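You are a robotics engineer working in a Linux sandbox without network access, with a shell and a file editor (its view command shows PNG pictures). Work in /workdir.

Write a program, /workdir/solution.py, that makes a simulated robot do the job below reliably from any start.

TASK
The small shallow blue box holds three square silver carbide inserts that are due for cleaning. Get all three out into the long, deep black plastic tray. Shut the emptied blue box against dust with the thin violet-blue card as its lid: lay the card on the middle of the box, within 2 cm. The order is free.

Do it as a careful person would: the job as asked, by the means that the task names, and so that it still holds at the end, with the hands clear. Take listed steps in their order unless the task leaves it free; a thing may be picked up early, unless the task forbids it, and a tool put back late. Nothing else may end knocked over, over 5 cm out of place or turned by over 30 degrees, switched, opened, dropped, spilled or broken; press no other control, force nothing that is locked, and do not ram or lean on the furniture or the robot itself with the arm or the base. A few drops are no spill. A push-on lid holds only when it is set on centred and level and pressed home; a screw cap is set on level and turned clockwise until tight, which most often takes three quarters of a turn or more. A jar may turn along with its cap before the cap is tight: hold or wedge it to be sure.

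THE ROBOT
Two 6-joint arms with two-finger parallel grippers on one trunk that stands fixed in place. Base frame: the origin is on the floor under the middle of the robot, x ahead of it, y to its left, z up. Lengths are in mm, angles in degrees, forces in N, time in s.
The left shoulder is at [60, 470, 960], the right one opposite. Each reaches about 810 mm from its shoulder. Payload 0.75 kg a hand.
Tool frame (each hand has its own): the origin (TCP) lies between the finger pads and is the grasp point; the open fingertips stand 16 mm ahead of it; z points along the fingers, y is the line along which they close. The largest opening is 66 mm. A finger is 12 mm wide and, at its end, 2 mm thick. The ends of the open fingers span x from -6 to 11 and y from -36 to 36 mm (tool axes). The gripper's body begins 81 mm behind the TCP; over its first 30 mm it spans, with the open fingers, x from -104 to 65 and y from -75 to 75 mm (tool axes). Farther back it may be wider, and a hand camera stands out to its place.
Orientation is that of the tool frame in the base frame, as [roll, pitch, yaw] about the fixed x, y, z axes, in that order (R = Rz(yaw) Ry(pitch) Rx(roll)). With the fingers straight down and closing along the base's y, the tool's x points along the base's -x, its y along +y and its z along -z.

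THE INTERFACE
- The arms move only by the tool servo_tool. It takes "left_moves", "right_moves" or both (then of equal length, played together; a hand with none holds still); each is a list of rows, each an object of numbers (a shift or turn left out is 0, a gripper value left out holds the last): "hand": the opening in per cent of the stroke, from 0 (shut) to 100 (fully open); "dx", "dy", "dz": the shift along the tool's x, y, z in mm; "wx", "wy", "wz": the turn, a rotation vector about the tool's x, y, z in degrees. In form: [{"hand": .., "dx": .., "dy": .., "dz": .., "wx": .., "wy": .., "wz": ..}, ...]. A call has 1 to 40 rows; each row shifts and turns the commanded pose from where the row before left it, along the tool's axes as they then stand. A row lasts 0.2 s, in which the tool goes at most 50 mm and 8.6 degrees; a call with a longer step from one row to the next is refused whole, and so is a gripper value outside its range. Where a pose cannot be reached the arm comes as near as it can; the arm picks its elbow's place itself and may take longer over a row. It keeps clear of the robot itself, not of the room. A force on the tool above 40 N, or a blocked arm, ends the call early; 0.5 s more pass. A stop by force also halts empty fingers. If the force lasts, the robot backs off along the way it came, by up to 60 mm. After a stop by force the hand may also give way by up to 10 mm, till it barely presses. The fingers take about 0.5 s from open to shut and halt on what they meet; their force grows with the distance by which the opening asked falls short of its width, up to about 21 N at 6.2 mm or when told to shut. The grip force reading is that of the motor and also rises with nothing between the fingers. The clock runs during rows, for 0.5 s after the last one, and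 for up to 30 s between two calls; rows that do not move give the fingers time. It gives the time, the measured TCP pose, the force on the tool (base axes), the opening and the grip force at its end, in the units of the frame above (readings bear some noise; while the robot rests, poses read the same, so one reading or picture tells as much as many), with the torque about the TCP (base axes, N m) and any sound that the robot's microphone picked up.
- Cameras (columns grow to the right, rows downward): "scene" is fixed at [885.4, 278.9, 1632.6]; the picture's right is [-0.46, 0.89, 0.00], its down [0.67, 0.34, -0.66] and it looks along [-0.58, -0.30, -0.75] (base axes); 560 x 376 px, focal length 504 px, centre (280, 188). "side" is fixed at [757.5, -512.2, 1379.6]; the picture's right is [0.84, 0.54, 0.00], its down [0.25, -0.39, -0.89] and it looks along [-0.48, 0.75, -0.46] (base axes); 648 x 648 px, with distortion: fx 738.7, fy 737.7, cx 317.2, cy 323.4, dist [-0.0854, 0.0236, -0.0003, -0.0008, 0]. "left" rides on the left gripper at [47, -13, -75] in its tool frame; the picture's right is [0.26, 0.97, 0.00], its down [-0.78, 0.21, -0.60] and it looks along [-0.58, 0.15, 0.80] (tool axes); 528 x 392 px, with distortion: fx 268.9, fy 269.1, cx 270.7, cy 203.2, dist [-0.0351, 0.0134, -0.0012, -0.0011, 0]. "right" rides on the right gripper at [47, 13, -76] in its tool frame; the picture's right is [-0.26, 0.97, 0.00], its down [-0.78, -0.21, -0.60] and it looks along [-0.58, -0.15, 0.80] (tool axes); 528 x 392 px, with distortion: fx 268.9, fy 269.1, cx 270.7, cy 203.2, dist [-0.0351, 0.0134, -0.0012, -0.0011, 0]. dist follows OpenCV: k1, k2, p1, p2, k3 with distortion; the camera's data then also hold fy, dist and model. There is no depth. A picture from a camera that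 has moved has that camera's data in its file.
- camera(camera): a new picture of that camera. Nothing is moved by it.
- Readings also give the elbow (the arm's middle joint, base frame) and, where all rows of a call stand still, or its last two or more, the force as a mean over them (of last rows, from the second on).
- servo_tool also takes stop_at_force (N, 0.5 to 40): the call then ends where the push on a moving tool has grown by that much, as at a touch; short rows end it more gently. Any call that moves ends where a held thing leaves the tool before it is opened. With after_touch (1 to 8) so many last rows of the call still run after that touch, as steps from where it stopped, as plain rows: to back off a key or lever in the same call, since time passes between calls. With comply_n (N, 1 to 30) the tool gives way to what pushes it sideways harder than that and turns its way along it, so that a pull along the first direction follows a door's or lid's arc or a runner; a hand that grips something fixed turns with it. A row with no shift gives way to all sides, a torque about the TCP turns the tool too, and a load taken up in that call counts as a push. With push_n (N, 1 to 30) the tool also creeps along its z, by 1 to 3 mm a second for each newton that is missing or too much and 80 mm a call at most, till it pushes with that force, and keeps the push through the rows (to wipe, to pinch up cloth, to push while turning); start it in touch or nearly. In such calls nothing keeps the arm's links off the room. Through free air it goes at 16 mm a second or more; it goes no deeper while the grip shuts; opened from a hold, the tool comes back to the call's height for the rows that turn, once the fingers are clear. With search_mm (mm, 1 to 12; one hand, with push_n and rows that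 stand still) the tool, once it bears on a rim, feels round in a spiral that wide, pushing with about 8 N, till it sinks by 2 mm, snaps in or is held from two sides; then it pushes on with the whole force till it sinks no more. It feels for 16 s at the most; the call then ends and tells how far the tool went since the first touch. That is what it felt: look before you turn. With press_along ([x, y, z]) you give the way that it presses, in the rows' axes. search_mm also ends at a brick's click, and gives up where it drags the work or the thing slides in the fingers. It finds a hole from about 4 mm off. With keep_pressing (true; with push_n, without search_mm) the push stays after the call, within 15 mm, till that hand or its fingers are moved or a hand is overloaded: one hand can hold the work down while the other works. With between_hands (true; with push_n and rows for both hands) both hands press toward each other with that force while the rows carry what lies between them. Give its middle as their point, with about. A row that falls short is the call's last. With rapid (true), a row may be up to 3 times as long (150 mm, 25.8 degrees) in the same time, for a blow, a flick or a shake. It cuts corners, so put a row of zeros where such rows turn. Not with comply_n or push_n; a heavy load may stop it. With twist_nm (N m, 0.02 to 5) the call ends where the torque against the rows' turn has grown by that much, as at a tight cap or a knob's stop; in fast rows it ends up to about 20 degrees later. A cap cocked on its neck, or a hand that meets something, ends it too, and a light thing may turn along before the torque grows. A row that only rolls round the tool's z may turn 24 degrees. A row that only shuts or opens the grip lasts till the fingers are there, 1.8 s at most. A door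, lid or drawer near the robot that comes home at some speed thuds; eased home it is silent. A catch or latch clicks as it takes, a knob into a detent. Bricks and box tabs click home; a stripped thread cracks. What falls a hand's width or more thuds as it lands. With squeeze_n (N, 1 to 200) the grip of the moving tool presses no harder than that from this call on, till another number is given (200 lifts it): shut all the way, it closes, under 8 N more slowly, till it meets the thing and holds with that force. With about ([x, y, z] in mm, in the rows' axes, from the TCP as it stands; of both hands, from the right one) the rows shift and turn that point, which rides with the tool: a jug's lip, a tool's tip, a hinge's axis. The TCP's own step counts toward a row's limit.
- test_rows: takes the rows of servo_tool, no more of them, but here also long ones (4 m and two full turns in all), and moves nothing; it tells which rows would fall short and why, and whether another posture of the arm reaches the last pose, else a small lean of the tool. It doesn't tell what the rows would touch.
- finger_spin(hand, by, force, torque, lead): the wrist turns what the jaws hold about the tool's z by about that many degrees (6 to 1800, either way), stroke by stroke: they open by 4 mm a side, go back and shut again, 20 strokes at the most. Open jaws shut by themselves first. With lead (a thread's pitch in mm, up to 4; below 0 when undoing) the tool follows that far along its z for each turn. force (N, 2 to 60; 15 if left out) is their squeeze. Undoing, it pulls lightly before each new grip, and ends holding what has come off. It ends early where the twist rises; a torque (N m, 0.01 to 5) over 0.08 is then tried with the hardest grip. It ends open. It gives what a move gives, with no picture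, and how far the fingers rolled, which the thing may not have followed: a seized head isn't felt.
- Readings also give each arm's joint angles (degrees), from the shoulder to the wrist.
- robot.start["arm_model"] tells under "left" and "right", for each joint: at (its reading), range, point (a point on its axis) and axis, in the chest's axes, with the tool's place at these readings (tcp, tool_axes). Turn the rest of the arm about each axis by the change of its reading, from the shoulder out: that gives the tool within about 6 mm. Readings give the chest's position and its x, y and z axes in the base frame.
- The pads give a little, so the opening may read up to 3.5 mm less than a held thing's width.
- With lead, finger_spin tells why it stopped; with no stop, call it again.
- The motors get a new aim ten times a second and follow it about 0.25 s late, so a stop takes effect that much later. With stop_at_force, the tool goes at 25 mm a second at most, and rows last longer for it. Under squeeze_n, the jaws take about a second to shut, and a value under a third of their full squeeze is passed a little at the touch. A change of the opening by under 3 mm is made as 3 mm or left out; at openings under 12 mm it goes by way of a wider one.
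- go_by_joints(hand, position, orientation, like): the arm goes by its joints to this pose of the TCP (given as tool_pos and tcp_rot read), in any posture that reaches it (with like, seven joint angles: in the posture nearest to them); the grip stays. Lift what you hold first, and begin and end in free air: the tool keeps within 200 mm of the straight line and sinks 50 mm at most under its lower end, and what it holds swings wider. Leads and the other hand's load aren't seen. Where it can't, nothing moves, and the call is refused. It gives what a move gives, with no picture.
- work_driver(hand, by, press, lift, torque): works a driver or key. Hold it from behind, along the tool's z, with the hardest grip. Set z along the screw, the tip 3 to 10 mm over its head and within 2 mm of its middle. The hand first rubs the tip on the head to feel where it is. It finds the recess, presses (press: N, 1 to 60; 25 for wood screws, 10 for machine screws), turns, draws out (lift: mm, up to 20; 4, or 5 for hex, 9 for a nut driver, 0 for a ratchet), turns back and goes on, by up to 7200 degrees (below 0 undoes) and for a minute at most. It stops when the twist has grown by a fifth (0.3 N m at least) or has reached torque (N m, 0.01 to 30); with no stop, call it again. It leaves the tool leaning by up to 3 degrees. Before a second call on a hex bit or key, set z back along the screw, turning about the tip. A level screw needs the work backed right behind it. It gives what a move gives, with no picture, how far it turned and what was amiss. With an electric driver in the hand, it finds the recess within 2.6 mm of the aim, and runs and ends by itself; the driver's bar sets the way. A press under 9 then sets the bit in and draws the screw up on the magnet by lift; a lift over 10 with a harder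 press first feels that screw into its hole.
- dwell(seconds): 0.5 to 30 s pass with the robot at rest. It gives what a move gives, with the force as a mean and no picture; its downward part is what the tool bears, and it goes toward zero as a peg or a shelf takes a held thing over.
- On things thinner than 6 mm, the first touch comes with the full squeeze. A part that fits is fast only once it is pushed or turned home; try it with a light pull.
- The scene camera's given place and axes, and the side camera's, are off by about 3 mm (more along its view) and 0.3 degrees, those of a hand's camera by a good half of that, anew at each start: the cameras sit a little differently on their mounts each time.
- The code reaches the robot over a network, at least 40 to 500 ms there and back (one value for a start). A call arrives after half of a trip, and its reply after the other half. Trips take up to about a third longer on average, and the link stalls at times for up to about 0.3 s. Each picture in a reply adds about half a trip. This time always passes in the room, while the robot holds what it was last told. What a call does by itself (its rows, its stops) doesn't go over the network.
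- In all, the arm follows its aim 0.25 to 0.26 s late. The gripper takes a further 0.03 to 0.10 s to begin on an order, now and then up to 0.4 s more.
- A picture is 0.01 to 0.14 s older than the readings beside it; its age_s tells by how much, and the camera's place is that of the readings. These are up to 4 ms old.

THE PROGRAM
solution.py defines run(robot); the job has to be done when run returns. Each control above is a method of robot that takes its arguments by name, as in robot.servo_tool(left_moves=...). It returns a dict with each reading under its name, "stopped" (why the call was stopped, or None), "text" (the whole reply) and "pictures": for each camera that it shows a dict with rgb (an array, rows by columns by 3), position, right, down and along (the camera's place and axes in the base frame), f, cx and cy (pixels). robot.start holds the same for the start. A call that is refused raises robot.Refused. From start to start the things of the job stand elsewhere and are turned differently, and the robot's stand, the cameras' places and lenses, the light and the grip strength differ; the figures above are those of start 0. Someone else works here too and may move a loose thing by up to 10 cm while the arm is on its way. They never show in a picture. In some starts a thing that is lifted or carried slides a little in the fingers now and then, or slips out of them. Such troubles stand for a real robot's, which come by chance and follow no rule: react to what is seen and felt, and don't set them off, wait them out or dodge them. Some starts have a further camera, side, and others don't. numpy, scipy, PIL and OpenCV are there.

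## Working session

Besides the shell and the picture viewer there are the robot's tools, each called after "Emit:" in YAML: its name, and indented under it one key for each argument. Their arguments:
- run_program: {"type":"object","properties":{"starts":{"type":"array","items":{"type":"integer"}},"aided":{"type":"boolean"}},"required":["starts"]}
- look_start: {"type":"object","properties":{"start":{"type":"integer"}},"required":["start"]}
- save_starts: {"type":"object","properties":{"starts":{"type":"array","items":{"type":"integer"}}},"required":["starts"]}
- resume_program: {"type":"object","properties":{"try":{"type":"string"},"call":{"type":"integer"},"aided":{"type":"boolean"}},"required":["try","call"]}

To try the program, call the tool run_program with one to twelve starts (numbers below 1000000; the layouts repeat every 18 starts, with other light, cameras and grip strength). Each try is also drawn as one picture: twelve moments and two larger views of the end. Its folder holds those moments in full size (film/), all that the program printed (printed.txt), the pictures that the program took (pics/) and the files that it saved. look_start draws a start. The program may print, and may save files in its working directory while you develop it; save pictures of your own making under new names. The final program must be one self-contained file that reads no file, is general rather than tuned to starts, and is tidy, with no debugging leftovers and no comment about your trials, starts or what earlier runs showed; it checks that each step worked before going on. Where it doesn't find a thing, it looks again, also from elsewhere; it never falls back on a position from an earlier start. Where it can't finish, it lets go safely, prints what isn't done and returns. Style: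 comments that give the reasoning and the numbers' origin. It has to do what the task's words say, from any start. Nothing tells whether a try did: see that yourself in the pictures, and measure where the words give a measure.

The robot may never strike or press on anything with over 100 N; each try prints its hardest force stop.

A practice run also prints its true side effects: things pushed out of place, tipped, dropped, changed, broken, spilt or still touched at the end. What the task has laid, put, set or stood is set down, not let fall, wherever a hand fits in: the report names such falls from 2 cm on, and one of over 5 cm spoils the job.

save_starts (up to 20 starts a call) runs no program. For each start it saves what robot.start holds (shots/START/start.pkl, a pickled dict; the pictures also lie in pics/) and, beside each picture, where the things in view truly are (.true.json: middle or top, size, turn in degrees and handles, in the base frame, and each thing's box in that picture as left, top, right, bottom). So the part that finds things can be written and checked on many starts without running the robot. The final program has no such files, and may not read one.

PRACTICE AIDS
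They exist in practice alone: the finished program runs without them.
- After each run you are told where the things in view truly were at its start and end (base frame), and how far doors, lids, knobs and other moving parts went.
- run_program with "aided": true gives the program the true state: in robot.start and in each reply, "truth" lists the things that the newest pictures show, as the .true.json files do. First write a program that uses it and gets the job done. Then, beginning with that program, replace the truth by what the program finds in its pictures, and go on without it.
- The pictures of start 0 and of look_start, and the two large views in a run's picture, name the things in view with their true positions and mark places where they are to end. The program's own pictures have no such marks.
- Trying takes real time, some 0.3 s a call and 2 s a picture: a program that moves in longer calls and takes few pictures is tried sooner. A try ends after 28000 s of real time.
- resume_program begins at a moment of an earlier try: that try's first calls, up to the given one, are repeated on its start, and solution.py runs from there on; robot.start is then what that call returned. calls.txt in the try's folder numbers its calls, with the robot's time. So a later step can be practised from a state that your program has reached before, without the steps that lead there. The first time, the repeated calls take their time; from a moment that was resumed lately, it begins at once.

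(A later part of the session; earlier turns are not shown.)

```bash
            if not self.measure_tray(view):
                self.things[TRAY] = locate([view] + self.fixed_views(), self.tray, 140).turned_like(self.tray)
                continue
            self.inserts_in_tray(view)
            if all(np.linalg.norm((other - spot)[:2]) > 22 for other in self.in_tray):
                break
        else:
            raise Trouble("the tray isn't under the hand")
        self.arm.go(over_spot().shifted(40 * UP), 3, 70)
        self.arm.go(over_spot().shifted(10 * UP), 3, 70)
        self.check_hold()
        self.set_down(over_spot().tip[2])
        view = self.arm.look()
        if not any(insert.distance(Thing(INSERT, over_spot().tip, 0)) < 15 for insert in self.inserts_in_tray(view)):
            raise Trouble("the insert doesn't show where it was set down")

    def move_an_insert(self):
        """Bring one more insert into the tray. True when there is none left to bring."""
        if not self.holding():
            self.use(self.box)
            view = self.visit(BOX)
            inserts, ground = self.inserts_on(view, BOX, self.box.foot, BOX.length / 2), BOX
            if not inserts:
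                if self.count_in_tray() >= INSERTS:
                    return True
                inserts, ground = self.strays(), None
            if not inserts:
                return True
            self.take_insert(inserts, ground)
        if self.holding():
            self.put_in_tray()
        return False

    # -- the card

    def lid(self):
        """The card as it is to lie."""
        return Thing(CARD, self.box.foot + BOX.height * UP, self.box.yaw)

    def plan_card(self):
        """Holds for taking the card and for laying it down, of equal lean so that it arrives level."""
        obstacles = [self.tray] if self.card_on_box() else [self.tray, self.box]
        plans = [(best_hold(self.arm, self.card, card_holds(lean, 64), obstacles),
                  best_hold(self.arm, self.lid(), card_holds(lean, CARD.width + 7), [self.tray])) for lean in LEANS]
        plans = [plan for plan in plans if all(plan)]
        if not plans:
            raise Trouble("one arm doesn't reach both the card and the box")
        return min(plans, key=lambda plan: plan[0].cost + plan[1].cost)

    def card_pose(self, view, goal):
        """The hand's pose that puts the held card on a goal, by where the card now sits in the fingers."""
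        now = self.arm.pose()
        level = turn(self.hold.lean * heading(now.yaw - 90) - now.tilt)
        view.position, view.axes = now.tip + level @ (view.position - now.tip), level @ view.axes
        guess = Thing(CARD, np.zeros(3), now.yaw)
        guess = guess.shifted(now.tip - Hold(0, 0, self.hold.lean, shift=self.hold.shift).pose(guess).tip)
        card, correction = refine(view, locate([view], guess, 20, 6), now.tip, height=3.0, tilt=4.0, reaches=(14, 8, 4, 3))
        dbg('    in hand', card, round(card.score, 2), 'vs', guess, turn_of(correction))  # DEV
        if card.score < 0.5:
            card, correction = guess, np.eye(3)
        swing = turn(UP * (goal.yaw - card.yaw))
        return Pose.of(goal.foot + swing @ (now.tip - card.foot), swing @ correction @ level @ now.axes)

    def lay_card(self, hold):
        """Carry the held card to the box, low so that a slip does no harm, and lay it on."""
        height = self.bench + BOX.height + 15
        start, goal = self.arm.pose(), hold.pose(self.lid())
        points = np.vstack([gripper_points(self.arm.opening), (self.card.corners() - self.hold.pose(self.card).tip) @ start.axes])
        route = low_route(start.at_height(height), goal.at_height(height), points, self.tray)
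        dbg('route', route and [pose.tip for pose in route], hold)  # DEV
        for pose in route or [start.at_height(self.bench + TRAVEL), goal.at_height(self.bench + TRAVEL), goal.at_height(height)]:
            self.arm.go(pose, 6, 80)
            self.check_hold()
        for gap in (14, 7):
            lid = self.lid()
            goal = self.card_pose(self.arm.look(empty=False), Thing(CARD, lid.foot, lid.yaw + hold.turned))
            self.arm.go(goal.shifted(gap * UP), 1.5, 50)
            dbg('  lid err', self.arm.pose().tip - goal.tip, goal.tilt)  # DEV
            self.check_hold()
        self.set_down(goal.tip[2])
        self.things[CARD] = self.lid()

    def shut_box(self):
        """One more try at laying the card on the box. True when it is seen to lie there."""
        self.use(self.box, self.card)
        self.visit(CARD)
        view = self.visit(BOX)
        if self.card_on_box():
            dbg('lid', self.card, self.box)  # DEV
            if self.card.distance(self.box) < LID_WITHIN and abs(wrap(self.card.yaw - self.box.yaw, 180)) < 6:
                return True
        elif self.inserts_on(view, BOX, self.box.foot, BOX.length / 2):
            raise Trouble("the box isn't empty")
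        taking, laying = self.plan_card()
        dbg('card plan', taking, laying)  # DEV
        if laying.shortfall > 2 and not self.card_on_box():
            self.make_room(self.box, self.tray, laying.shortfall + 5, self.see_flat, [self.tray, self.box])
        elif taking.shortfall > 2:
            self.make_room(self.card, taking.blocker, taking.shortfall + 6, self.see_flat, [self.tray, self.box])
        else:
            self.visit(CARD)
            self.arm.go(taking.pose(self.card).at_height(self.bench + TRAVEL))
            self.take(self.card, taking, self.see_flat)
            self.lay_card(laying)
        return False

    # -- the whole

    def back_off(self):
        """After a trouble: with empty fingers, open them as far as is safe where they are, and rise."""
        if self.held and not self.holding():
            self.arm.grip(self.held.width + 5)
            self.held = None
        self.rise()

    def repeat(self, step, most):
        for _ in range(most):
            try:
                if step():
                    return True
            except Trouble as trouble:
                print("Trying again:", trouble)
                self.back_off()
        return False

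    def do(self):
        self.survey(TRAY, BOX, CARD)
        self.repeat(self.move_an_insert, 8)
        self.repeat(self.shut_box, 6)
        self.park()


def run(robot):
    Job(robot).do()
E
python3 - <<'E'
s=open('/workdir/src/c_finger.py').read()
s=s.replace("def gripper_points(opening):","@cache\ndef gripper_points(opening):")
open('/workdir/src/c_finger.py','w').write(s)
s=open('/workdir/src/a_head.py').read()
s=s.replace("from itertools import product","from functools import cache\nfrom itertools import product")
open('/workdir/src/a_head.py','w').write(s)
s=open('/workdir/dev/lib.py').read()
s=s.replace("'d_arm.py')","'d_arm.py','e_plan.py','f_job.py')")
open('/workdir/dev/lib.py','w').write(s)
E
cat > build.sh <<'E'
#!/bin/bash
# ./build.sh dev | final | <extra files>
cd /workdir; S="src/a_head.py src/b_vision.py src/c_finger.py src/d_arm.py src/e_plan.py src/f_job.py"
if [ "$1" = final ]; then cat $S | grep -v '# DEV$' > solution.py
elif [ "$1" = dev ]; then cat $S dev/wrap.py > solution.py
else cat $S "$@" dev/wrap.py > solution.py; fi
python3 -m py_compile solution.py; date
E
cat > dev/tplan.py <<'E'
exec(open('/workdir/dev/lib.py').read())
for s in range(18):
    d=pickle.load(open(f'shots/{s}/start.pkl','rb')); T={}
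    for f in glob.glob(f'shots/{s}/pics/*.true.json'):
        for t in json.load(open(f))['things']: T.setdefault(t['name'],t)
    class R: start=d
    J=Job(R); mk=lambda k,n,y=0:Thing(k,T[n]['centre'][:2]+[880],T[n]['yaw']+y)
    J.things={BOX:mk(BOX,'insert tray'),TRAY:mk(TRAY,'green wet grinder trough',90),CARD:mk(CARD,'diamond hone card')}
    near=lambda *th:min(J.arms,key=lambda a:max(np.linalg.norm(t.foot-a.chain.shoulder) for t in th))
    J.arm=near(J.box); t0=time.time()
    ins=[Thing(INSERT,J.box.foot+[x,y,4],0) for x,y in((0,-24),(0,0),(5,15))]
    print(s,J.arm.side)
    while ins:
        pl=[(best_hold(J.arm,i,insert_holds(),[o for o in ins if o is not i]+list(J.things.values())),i) for i in ins]
        h,i=min(pl,key=lambda p:p[0].cost); ins.remove(i); J.hold=h
        J.arm.pose=lambda:h.pose(i)
        sp,dh=J.plan_drop(); J.in_tray.append(sp)
        print('   ',(i.foot-J.box.foot)[:2],h,'->',sp[0],dh)
    J.arm=near(J.box,J.card); a,b=J.plan_card()
    st,go=a.pose(J.card).at_height(911),b.pose(J.lid()).at_height(911)
    pts=np.vstack([gripper_points(54),(J.card.corners()-a.pose(J.card).tip)@st.axes])
    r=low_route(st,go,pts,J.tray)
    print('    card',J.arm.side,a,b,J.card.foot[:2],r and [p.tip[:2] for p in r],'%.1fs'%(time.time()-t0))
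E
python3 dev/tplan.py
```

```text
0 left
    [0. 0.] hold(op 23 turn 270 lean 15 roll 0 shift [2.1 0. ] cost 1.0 short 0.0 insert) -> 70.0 hold(op 22 turn 180 lean 15 roll 8 shift [ 0 -9] cost 11.2 short 6.0 tray)
    [ 5. 15.] hold(op 23 turn 0 lean 15 roll 0 shift [2.1 0. ] cost 1.0 short 0.0 insert) -> 20.0 hold(op 22 turn 0 lean -30 roll -8 shift [0 9] cost 16.8 short 7.5 tray)
    [  0. -24.] hold(op 23 turn 270 lean 20 roll 0 shift [2.9 0. ] cost 1.4 short 0.0 box) -> -10.0 hold(op 22 turn 180 lean 30 roll 8 shift [0 9] cost 22.1 short 16.7 tray)
    card left hold(op 64 turn 0 lean 15 roll 0 shift [1.5 0. ] cost 1.1 short 0.0 tray) hold(op 61 turn 0 lean 15 roll 0 shift [1.5 0. ] cost 1.0 short 0.0 tray) [528. 228.] [array([439. , 202.5]), array([440. ,  28.5])] 1.6s
1 left
    [  0. -24.] hold(op 23 turn 270 lean 0 roll 0 shift [0. 0.] cost 0.0 short 0.0 insert) -> 80.0 hold(op 22 turn 180 lean 0 roll 0 shift [0 0] cost 1.1 short 0.0 tray)
    [0. 0.] hold(op 23 turn 270 lean 0 roll 0 shift [2. 0.] cost 0.5 short 0.0 insert) -> 50.0 hold(op 22 turn 180 lean 5 roll 0 shift [0 0] cost 1.3 short 0.0 tray)
    [ 5. 15.] hold(op 23 turn 0 lean 0 roll 0 shift [0. 0.] cost 0.2 short 0.0 box) -> 20.0 hold(op 22 turn 180 lean 10 roll 0 shift [0 0] cost 1.8 short 0.0 tray)
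    card left hold(op 64 turn 0 lean 0 roll 0 shift [0. 0.] cost 0.2 short 0.0 tray) hold(op 61 turn 0 lean 0 roll 0 shift [0. 0.] cost 0.0 short 0.0 tray) [415. 254.] [array([347.5, 187. ]), array([340.,  30.])] 2.6s
2 right
    [  0. -24.] hold(op 23 turn 90 lean 0 roll 0 shift [0. 0.] cost 0.0 short 0.0 insert) -> -20.0 hold(op 22 turn 0 lean 0 roll 0 shift [0 0] cost 0.1 short 0.0 tray)
    [0. 0.] hold(op 23 turn 90 lean 0 roll 0 shift [-2.  0.] cost 0.5 short 0.0 insert) -> 10.0 hold(op 22 turn 0 lean 0 roll 0 shift [0 0] cost 0.2 short 0.0 tray)
    [ 5. 15.] hold(op 23 turn 180 lean 0 roll 0 shift [0. 0.] cost 0.6 short 0.0 box) -> 40.0 hold(op 22 turn 0 lean 0 roll 0 shift [0 0] cost 0.3 short 0.0 tray)
    card right hold(op 64 turn 180 lean 0 roll 0 shift [0. 0.] cost 0.0 short 0.0 tray) hold(op 61 turn 180 lean 0 roll 0 shift [0. 0.] cost 0.0 short 0.0 tray) [249.  -2.] [array([269.5, -61. ]), array([ 290., -120.])] 3.3s
3 right
    [  0. -24.] hold(op 23 turn 90 lean 0 roll 0 shift [0. 0.] cost 0.0 short 0.0 insert) -> 70.0 hold(op 22 turn 0 lean -15 roll 0 shift [0 0] cost 3.8 short 0.0 tray)
    [0. 0.] hold(op 23 turn 90 lean 5 roll 0 shift [-1.3  0. ] cost 0.8 short 0.0 insert) -> 20.0 hold(op 22 turn 0 lean -25 roll 0 shift [0 0] cost 5.4 short 0.0 tray)
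    [ 5. 15.] hold(op 23 turn 90 lean 10 roll 0 shift [1.4 0. ] cost 1.4 short 0.6 box) -> -10.0 hold(op 22 turn 0 lean -30 roll 0 shift [0 0] cost 7.4 short 0.7 tray)
    card left hold(op 64 turn 0 lean 15 roll 0 shift [1.5 0. ] cost 1.0 short 0.0 tray) hold(op 61 turn 0 lean 15 roll 0 shift [1.5 0. ] cost 1.3 short 0.0 tray) [455. 177.] [array([407.5, 122. ]), array([390. , -21.5])] 2.0s
4 left
    [  0. -24.] hold(op 23 turn 270 lean 0 roll 0 shift [0. 0.] cost 0.0 short 0.0 insert) -> 40.0 hold(op 22 turn 0 lean 0 roll 0 shift [0 0] cost 1.0 short 0.0 tray)
    [0. 0.] hold(op 23 turn 270 lean 0 roll 0 shift [2. 0.] cost 0.5 short 0.0 insert) -> 10.0 hold(op 22 turn 0 lean 0 roll 0 shift [0 0] cost 1.1 short 0.0 tray)
    [ 5. 15.] hold(op 23 turn 0 lean 0 roll 0 shift [0. 0.] cost 0.2 short 0.0 box) -> 80.0 hold(op 22 turn 0 lean 10 roll 0 shift [0 0] cost 1.3 short 0.0 tray)
    card left hold(op 64 turn 0 lean 0 roll 0 shift [0. 0.] cost 0.1 short 0.0 tray) hold(op 61 turn 0 lean 0 roll 0 shift [0. 0.] cost 7.3 short 7.3 tray) [316. 207.] [array([328. , 118.5]), array([340.,  30.])] 2.7s
5 left
    [0. 0.] hold(op 23 turn 270 lean 15 roll 0 shift [2.1 0. ] cost 1.0 short 0.0 insert) -> -70.0 hold(op 22 turn 0 lean 10 roll 0 shift [0 0] cost 3.0 short 0.0 tray)
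    [ 5. 15.] hold(op 23 turn 0 lean 15 roll 0 shift [2.1 0. ] cost 1.0 short 0.0 insert) -> -40.0 hold(op 22 turn 0 lean 10 roll 0 shift [0 0] cost 3.6 short 0.0 tray)
    [  0. -24.] hold(op 23 turn 270 lean 20 roll 0 shift [2.9 0. ] cost 1.4 short 0.0 box) -> 20.0 hold(op 22 turn 0 lean 20 roll 8 shift [ 0 -9] cost 4.8 short 0.1 tray)
    card left hold(op 64 turn 0 lean -15 roll 0 shift [-1.5  0. ] cost 16.1 short 15.1 tray) hold(op 61 turn 180 lean -15 roll 0 shift [-1.5  0. ] cost 1.9 short 0.0 tray) [457. 178.] [array([448.5, 104. ]), array([440. ,  28.5])] 1.6s
6 right
    [  0. -24.] hold(op 23 turn 90 lean 0 roll 0 shift [0. 0.] cost 0.0 short 0.0 insert) -> -70.0 hold(op 22 turn 0 lean 10 roll 0 shift [0 0] cost 3.2 short 0.0 tray)
    [0. 0.] hold(op 23 turn 90 lean 5 roll 0 shift [-1.3  0. ] cost 0.8 short 0.0 insert) -> -40.0 hold(op 22 turn 0 lean 10 roll -8 shift [0 9] cost 5.0 short 0.0 tray)
    [ 5. 15.] hold(op 23 turn 90 lean 10 roll 0 shift [1.4 0. ] cost 1.4 short 0.6 box) -> 20.0 hold(op 22 turn 0 lean 30 roll 0 shift [0 0] cost 10.2 short 6.1 tray)
    card left hold(op 64 turn 0 lean 15 roll 0 shift [1.5 0. ] cost 1.1 short 0.0 tray) hold(op 61 turn 0 lean 15 roll 0 shift [1.5 0. ] cost 1.3 short 0.0 tray) [515. 173.] [array([392.5, 165. ]), array([390. , -21.5])] 2.4s
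7 right
    [  0. -24.] hold(op 23 turn 90 lean 0 roll 0 shift [0. 0.] cost 0.0 short 0.0 insert) -> -40.0 hold(op 22 turn 0 lean 0 roll 0 shift [0 0] cost 0.3 short 0.0 tray)
    [0. 0.] hold(op 23 turn 90 lean 0 roll 0 shift [-2.  0.] cost 0.5 short 0.0 insert) -> -70.0 hold(op 22 turn 0 lean 0 roll 0 shift [0 0] cost 0.8 short 0.0 tray)
    [ 5. 15.] hold(op 23 turn 180 lean 0 roll 0 shift [0. 0.] cost 0.6 short 0.0 box) -> -10.0 hold(op 22 turn 0 lean 5 roll 0 shift [0 0] cost 1.1 short 0.0 tray)
    card left hold(op 64 turn 0 lean 20 roll 0 shift [2. 0.] cost 1.3 short 0.0 tray) hold(op 61 turn 0 lean 20 roll 0 shift [2. 0.] cost 1.4 short 0.0 tray) [369. 154.] [array([339.5,  -5. ]), array([340., -72.])] 3.1s
8 right
    [  0. -24.] hold(op 23 turn 90 lean 0 roll 0 shift [0. 0.] cost 0.0 short 0.0 insert) -> 60.0 hold(op 22 turn 180 lean 0 roll 0 shift [0 0] cost 0.7 short 0.0 tray)
    [0. 0.] hold(op 23 turn 90 lean 0 roll 0 shift [-2.  0.] cost 0.5 short 0.0 insert) -> 30.0 hold(op 22 turn 180 lean 5 roll 0 shift [0 0] cost 1.4 short 0.0 tray)
    [ 5. 15.] hold(op 23 turn 90 lean 0 roll -3 shift [0. 0.] cost 0.8 short 0.0 box) -> 90.0 hold(op 22 turn 180 lean -5 roll 0 shift [0 0] cost 1.9 short 0.0 tray)
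    card left hold(op 64 turn 0 lean 5 roll 0 shift [0.5 0. ] cost 0.4 short 0.0 tray) hold(op 61 turn 0 lean 5 roll 0 shift [0.5 0. ] cost 8.4 short 7.5 tray) [328. 175.] [array([334.,  77.]), array([340. , -20.5])] 2.5s
9 left
    [  0. -24.] hold(op 23 turn 270 lean 10 roll 0 shift [1.4 0. ] cost 0.6 short 0.0 insert) -> 70.0 hold(op 22 turn 180 lean 10 roll 0 shift [0 0] cost 2.2 short 0.0 tray)
    [0. 0.] hold(op 23 turn 270 lean 5 roll 0 shift [2.7 0. ] cost 0.8 short 0.0 insert) -> 40.0 hold(op 22 turn 180 lean 10 roll 8 shift [ 0 -9] cost 4.6 short 0.0 tray)
    [ 5. 15.] hold(op 23 turn 0 lean 0 roll 0 shift [0. 0.] cost 0.1 short 0.0 box) -> 10.0 hold(op 22 turn 0 lean -25 roll 0 shift [0 0] cost 4.6 short 0.0 tray)
    card left hold(op 64 turn 0 lean 5 roll 0 shift [0.5 0. ] cost 0.5 short 0.0 tray) hold(op 61 turn 0 lean 5 roll 0 shift [0.5 0. ] cost 0.3 short 0.0 tray) [481. 255.] [array([390.5, 187. ]), array([390. ,  29.5])] 2.1s
10 right
    [  0. -24.] hold(op 23 turn 90 lean 0 roll 0 shift [0. 0.] cost 0.0 short 0.0 insert) -> -70.0 hold(op 22 turn 0 lean 10 roll 0 shift [0 0] cost 3.1 short 0.0 tray)
    [0. 0.] hold(op 23 turn 90 lean 5 roll 0 shift [-1.3  0. ] cost 0.8 short 0.0 insert) -> -40.0 hold(op 22 turn 0 lean 10 roll -8 shift [0 9] cost 5.0 short 0.0 tray)
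    [ 5. 15.] hold(op 23 turn 90 lean 10 roll 0 shift [1.4 0. ] cost 1.3 short 0.6 box) -> 20.0 hold(op 22 turn 0 lean 30 roll 0 shift [0 0] cost 10.2 short 6.1 tray)
    card left hold(op 64 turn 0 lean 15 roll 0 shift [1.5 0. ] cost 1.0 short 0.0 tray) hold(op 61 turn 0 lean 15 roll 0 shift [1.5 0. ] cost 1.3 short 0.0 tray) [382. 107.] [array([386.,  42.]), array([390. , -21.5])] 2.3s
11 right
    [  0. -24.] hold(op 23 turn 90 lean 0 roll 0 shift [0. 0.] cost 0.0 short 0.0 insert) -> -70.0 hold(op 22 turn 0 lean 10 roll 0 shift [0 0] cost 3.1 short 0.0 tray)
    [0. 0.] hold(op 23 turn 90 lean 5 roll 0 shift [-1.3  0. ] cost 0.8 short 0.0 insert) -> -40.0 hold(op 22 turn 0 lean 10 roll -8 shift [0 9] cost 5.0 short 0.0 tray)
    [ 5. 15.] hold(op 23 turn 90 lean 10 roll 0 shift [1.4 0. ] cost 1.4 short 0.6 box) -> 20.0 hold(op 22 turn 0 lean 30 roll 0 shift [0 0] cost 10.2 short 6.1 tray)
    card left hold(op 64 turn 0 lean 15 roll 0 shift [1.5 0. ] cost 1.0 short 0.0 tray) hold(op 61 turn 0 lean 15 roll 0 shift [1.5 0. ] cost 1.3 short 0.0 tray) [355. 151.] [array([372.5,  64. ]), array([390. , -21.5])] 2.3s
12 right
    [  0. -24.] hold(op 23 turn 90 lean 0 roll 0 shift [0. 0.] cost 0.1 short 0.0 insert) -> -80.0 hold(op 22 turn 0 lean 0 roll 0 shift [0 0] cost 1.4 short 0.0 tray)
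    [0. 0.] hold(op 23 turn 90 lean 0 roll 0 shift [-2.  0.] cost 0.5 short 0.0 insert) -> -50.0 hold(op 22 turn 0 lean 10 roll 0 shift [0 0] cost 2.0 short 0.0 tray)
    [ 5. 15.] hold(op 23 turn 180 lean 0 roll 0 shift [0. 0.] cost 0.6 short 0.0 box) -> -20.0 hold(op 22 turn 0 lean 10 roll 0 shift [0 0] cost 3.0 short 0.0 tray)
    card left hold(op 64 turn 0 lean 30 roll 0 shift [3. 0.] cost 1.9 short 0.0 tray) hold(op 61 turn 0 lean 30 roll 0 shift [3. 0.] cost 1.8 short 0.0 tray) [537. 118.] [array([388.5, 111. ]), array([390., -73.])] 2.8s
13 left
    [  0. -24.] hold(op 23 turn 270 lean 10 roll 0 shift [1.4 0. ] cost 0.6 short 0.0 insert) -> 70.0 hold(op 22 turn 180 lean 10 roll 0 shift [0 0] cost 2.1 short 0.0 tray)
    [0. 0.] hold(op 23 turn 270 lean 5 roll 0 shift [2.7 0. ] cost 0.8 short 0.0 insert) -> 40.0 hold(op 22 turn 180 lean 10 roll 0 shift [0 0] cost 3.2 short 0.0 tray)
    [ 5. 15.] hold(op 23 turn 0 lean 0 roll 0 shift [0. 0.] cost 0.1 short 0.0 box) -> 10.0 hold(op 22 turn 0 lean -25 roll 0 shift [0 0] cost 4.3 short 0.0 tray)
    card left hold(op 64 turn 0 lean 10 roll 0 shift [1. 0.] cost 0.7 short 0.0 tray) hold(op 61 turn 0 lean 10 roll 0 shift [1. 0.] cost 0.6 short 0.0 tray) [399. 181.] [array([394.5, 104.5]), array([390.,  29.])] 2.1s
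14 left
    [  0. -24.] hold(op 23 turn 270 lean 0 roll 0 shift [0. 0.] cost 0.0 short 0.0 insert) -> 50.0 hold(op 22 turn 180 lean 0 roll 0 shift [0 0] cost 1.2 short 0.0 tray)
    [0. 0.] hold(op 23 turn 270 lean 0 roll 0 shift [2. 0.] cost 0.5 short 0.0 insert) -> 80.0 hold(op 22 turn 180 lean 0 roll 0 shift [0 0] cost 1.3 short 0.0 tray)
    [ 5. 15.] hold(op 23 turn 0 lean 0 roll 0 shift [0. 0.] cost 0.2 short 0.0 box) -> 10.0 hold(op 22 turn 180 lean 10 roll 0 shift [0 0] cost 1.4 short 0.0 tray)
    card left hold(op 64 turn 0 lean 0 roll 0 shift [0. 0.] cost 0.1 short 0.0 tray) hold(op 61 turn 0 lean 0 roll 0 shift [0. 0.] cost 0.0 short 0.0 tray) [303. 252.] [array([336.5,  51. ]), array([340.,  30.])] 2.6s
15 left
    [  0. -24.] hold(op 23 turn 270 lean 10 roll 0 shift [1.4 0. ] cost 0.6 short 0.0 insert) -> 70.0 hold(op 22 turn 180 lean 10 roll 0 shift [0 0] cost 2.2 short 0.0 tray)
    [0. 0.] hold(op 23 turn 270 lean 5 roll 0 shift [2.7 0. ] cost 0.8 short 0.0 insert) -> 40.0 hold(op 22 turn 180 lean 10 roll 8 shift [ 0 -9] cost 4.6 short 0.0 tray)
    [ 5. 15.] hold(op 23 turn 0 lean 0 roll 0 shift [0. 0.] cost 0.1 short 0.0 box) -> 10.0 hold(op 22 turn 0 lean -25 roll 0 shift [0 0] cost 4.6 short 0.0 tray)
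    card left hold(op 64 turn 0 lean 5 roll 0 shift [0.5 0. ] cost 0.5 short 0.0 tray) hold(op 61 turn 0 lean 5 roll 0 shift [0.5 0. ] cost 0.3 short 0.0 tray) [521. 232.] [array([395.5, 205.5]), array([390. ,  29.5])] 2.2s
16 right
    [  0. -24.] hold(op 23 turn 90 lean 10 roll 0 shift [1.4 0. ] cost 0.8 short 0.0 insert) -> -60.0 hold(op 22 turn 0 lean 15 roll -8 shift [ 0 -9] cost 16.5 short 11.4 tray)
    [ 5. 15.] hold(op 23 turn 90 lean 20 roll -3 shift [2.9 0. ] cost 2.3 short 0.3 insert) -> -90.0 hold(op 22 turn 0 lean 15 roll -8 shift [0 9] cost 23.1 short 17.4 tray)
    [0. 0.] hold(op 23 turn 90 lean 20 roll 0 shift [2.9 0. ] cost 1.3 short 0.0 box) -> 0.0 hold(op 22 turn 0 lean 30 roll -8 shift [ 0 -9] cost 32.0 short 26.7 tray)
    card left hold(op 64 turn 0 lean 25 roll 0 shift [2.5 0. ] cost 1.7 short 0.0 tray) hold(op 61 turn 0 lean 25 roll 0 shift [2.5 0. ] cost 2.1 short 0.0 tray) [553. 179.] [array([436.5, 152. ]), array([440. , -22.5])] 1.8s
17 right
    [  0. -24.] hold(op 23 turn 90 lean 0 roll 0 shift [0. 0.] cost 0.0 short 0.0 insert) -> 70.0 hold(op 22 turn 180 lean 10 roll 0 shift [0 0] cost 2.5 short 0.0 tray)
    [0. 0.] hold(op 23 turn 90 lean 5 roll 0 shift [-1.3  0. ] cost 0.8 short 0.0 insert) -> 40.0 hold(op 22 turn 180 lean 10 roll -8 shift [0 9] cost 4.4 short 0.0 tray)
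    [ 5. 15.] hold(op 23 turn 90 lean 10 roll -3 shift [1.4 0. ] cost 1.4 short 0.0 box) -> -20.0 hold(op 22 turn 180 lean 20 roll -8 shift [0 9] cost 5.6 short 0.1 tray)
    card left hold(op 64 turn 0 lean 10 roll 0 shift [1. 0.] cost 0.8 short 0.0 tray) hold(op 61 turn 0 lean 10 roll 0 shift [1. 0.] cost 15.0 short 12.9 tray) [515. 198.] [array([377.5, 148. ]), array([390., -21.])] 2.3s
```

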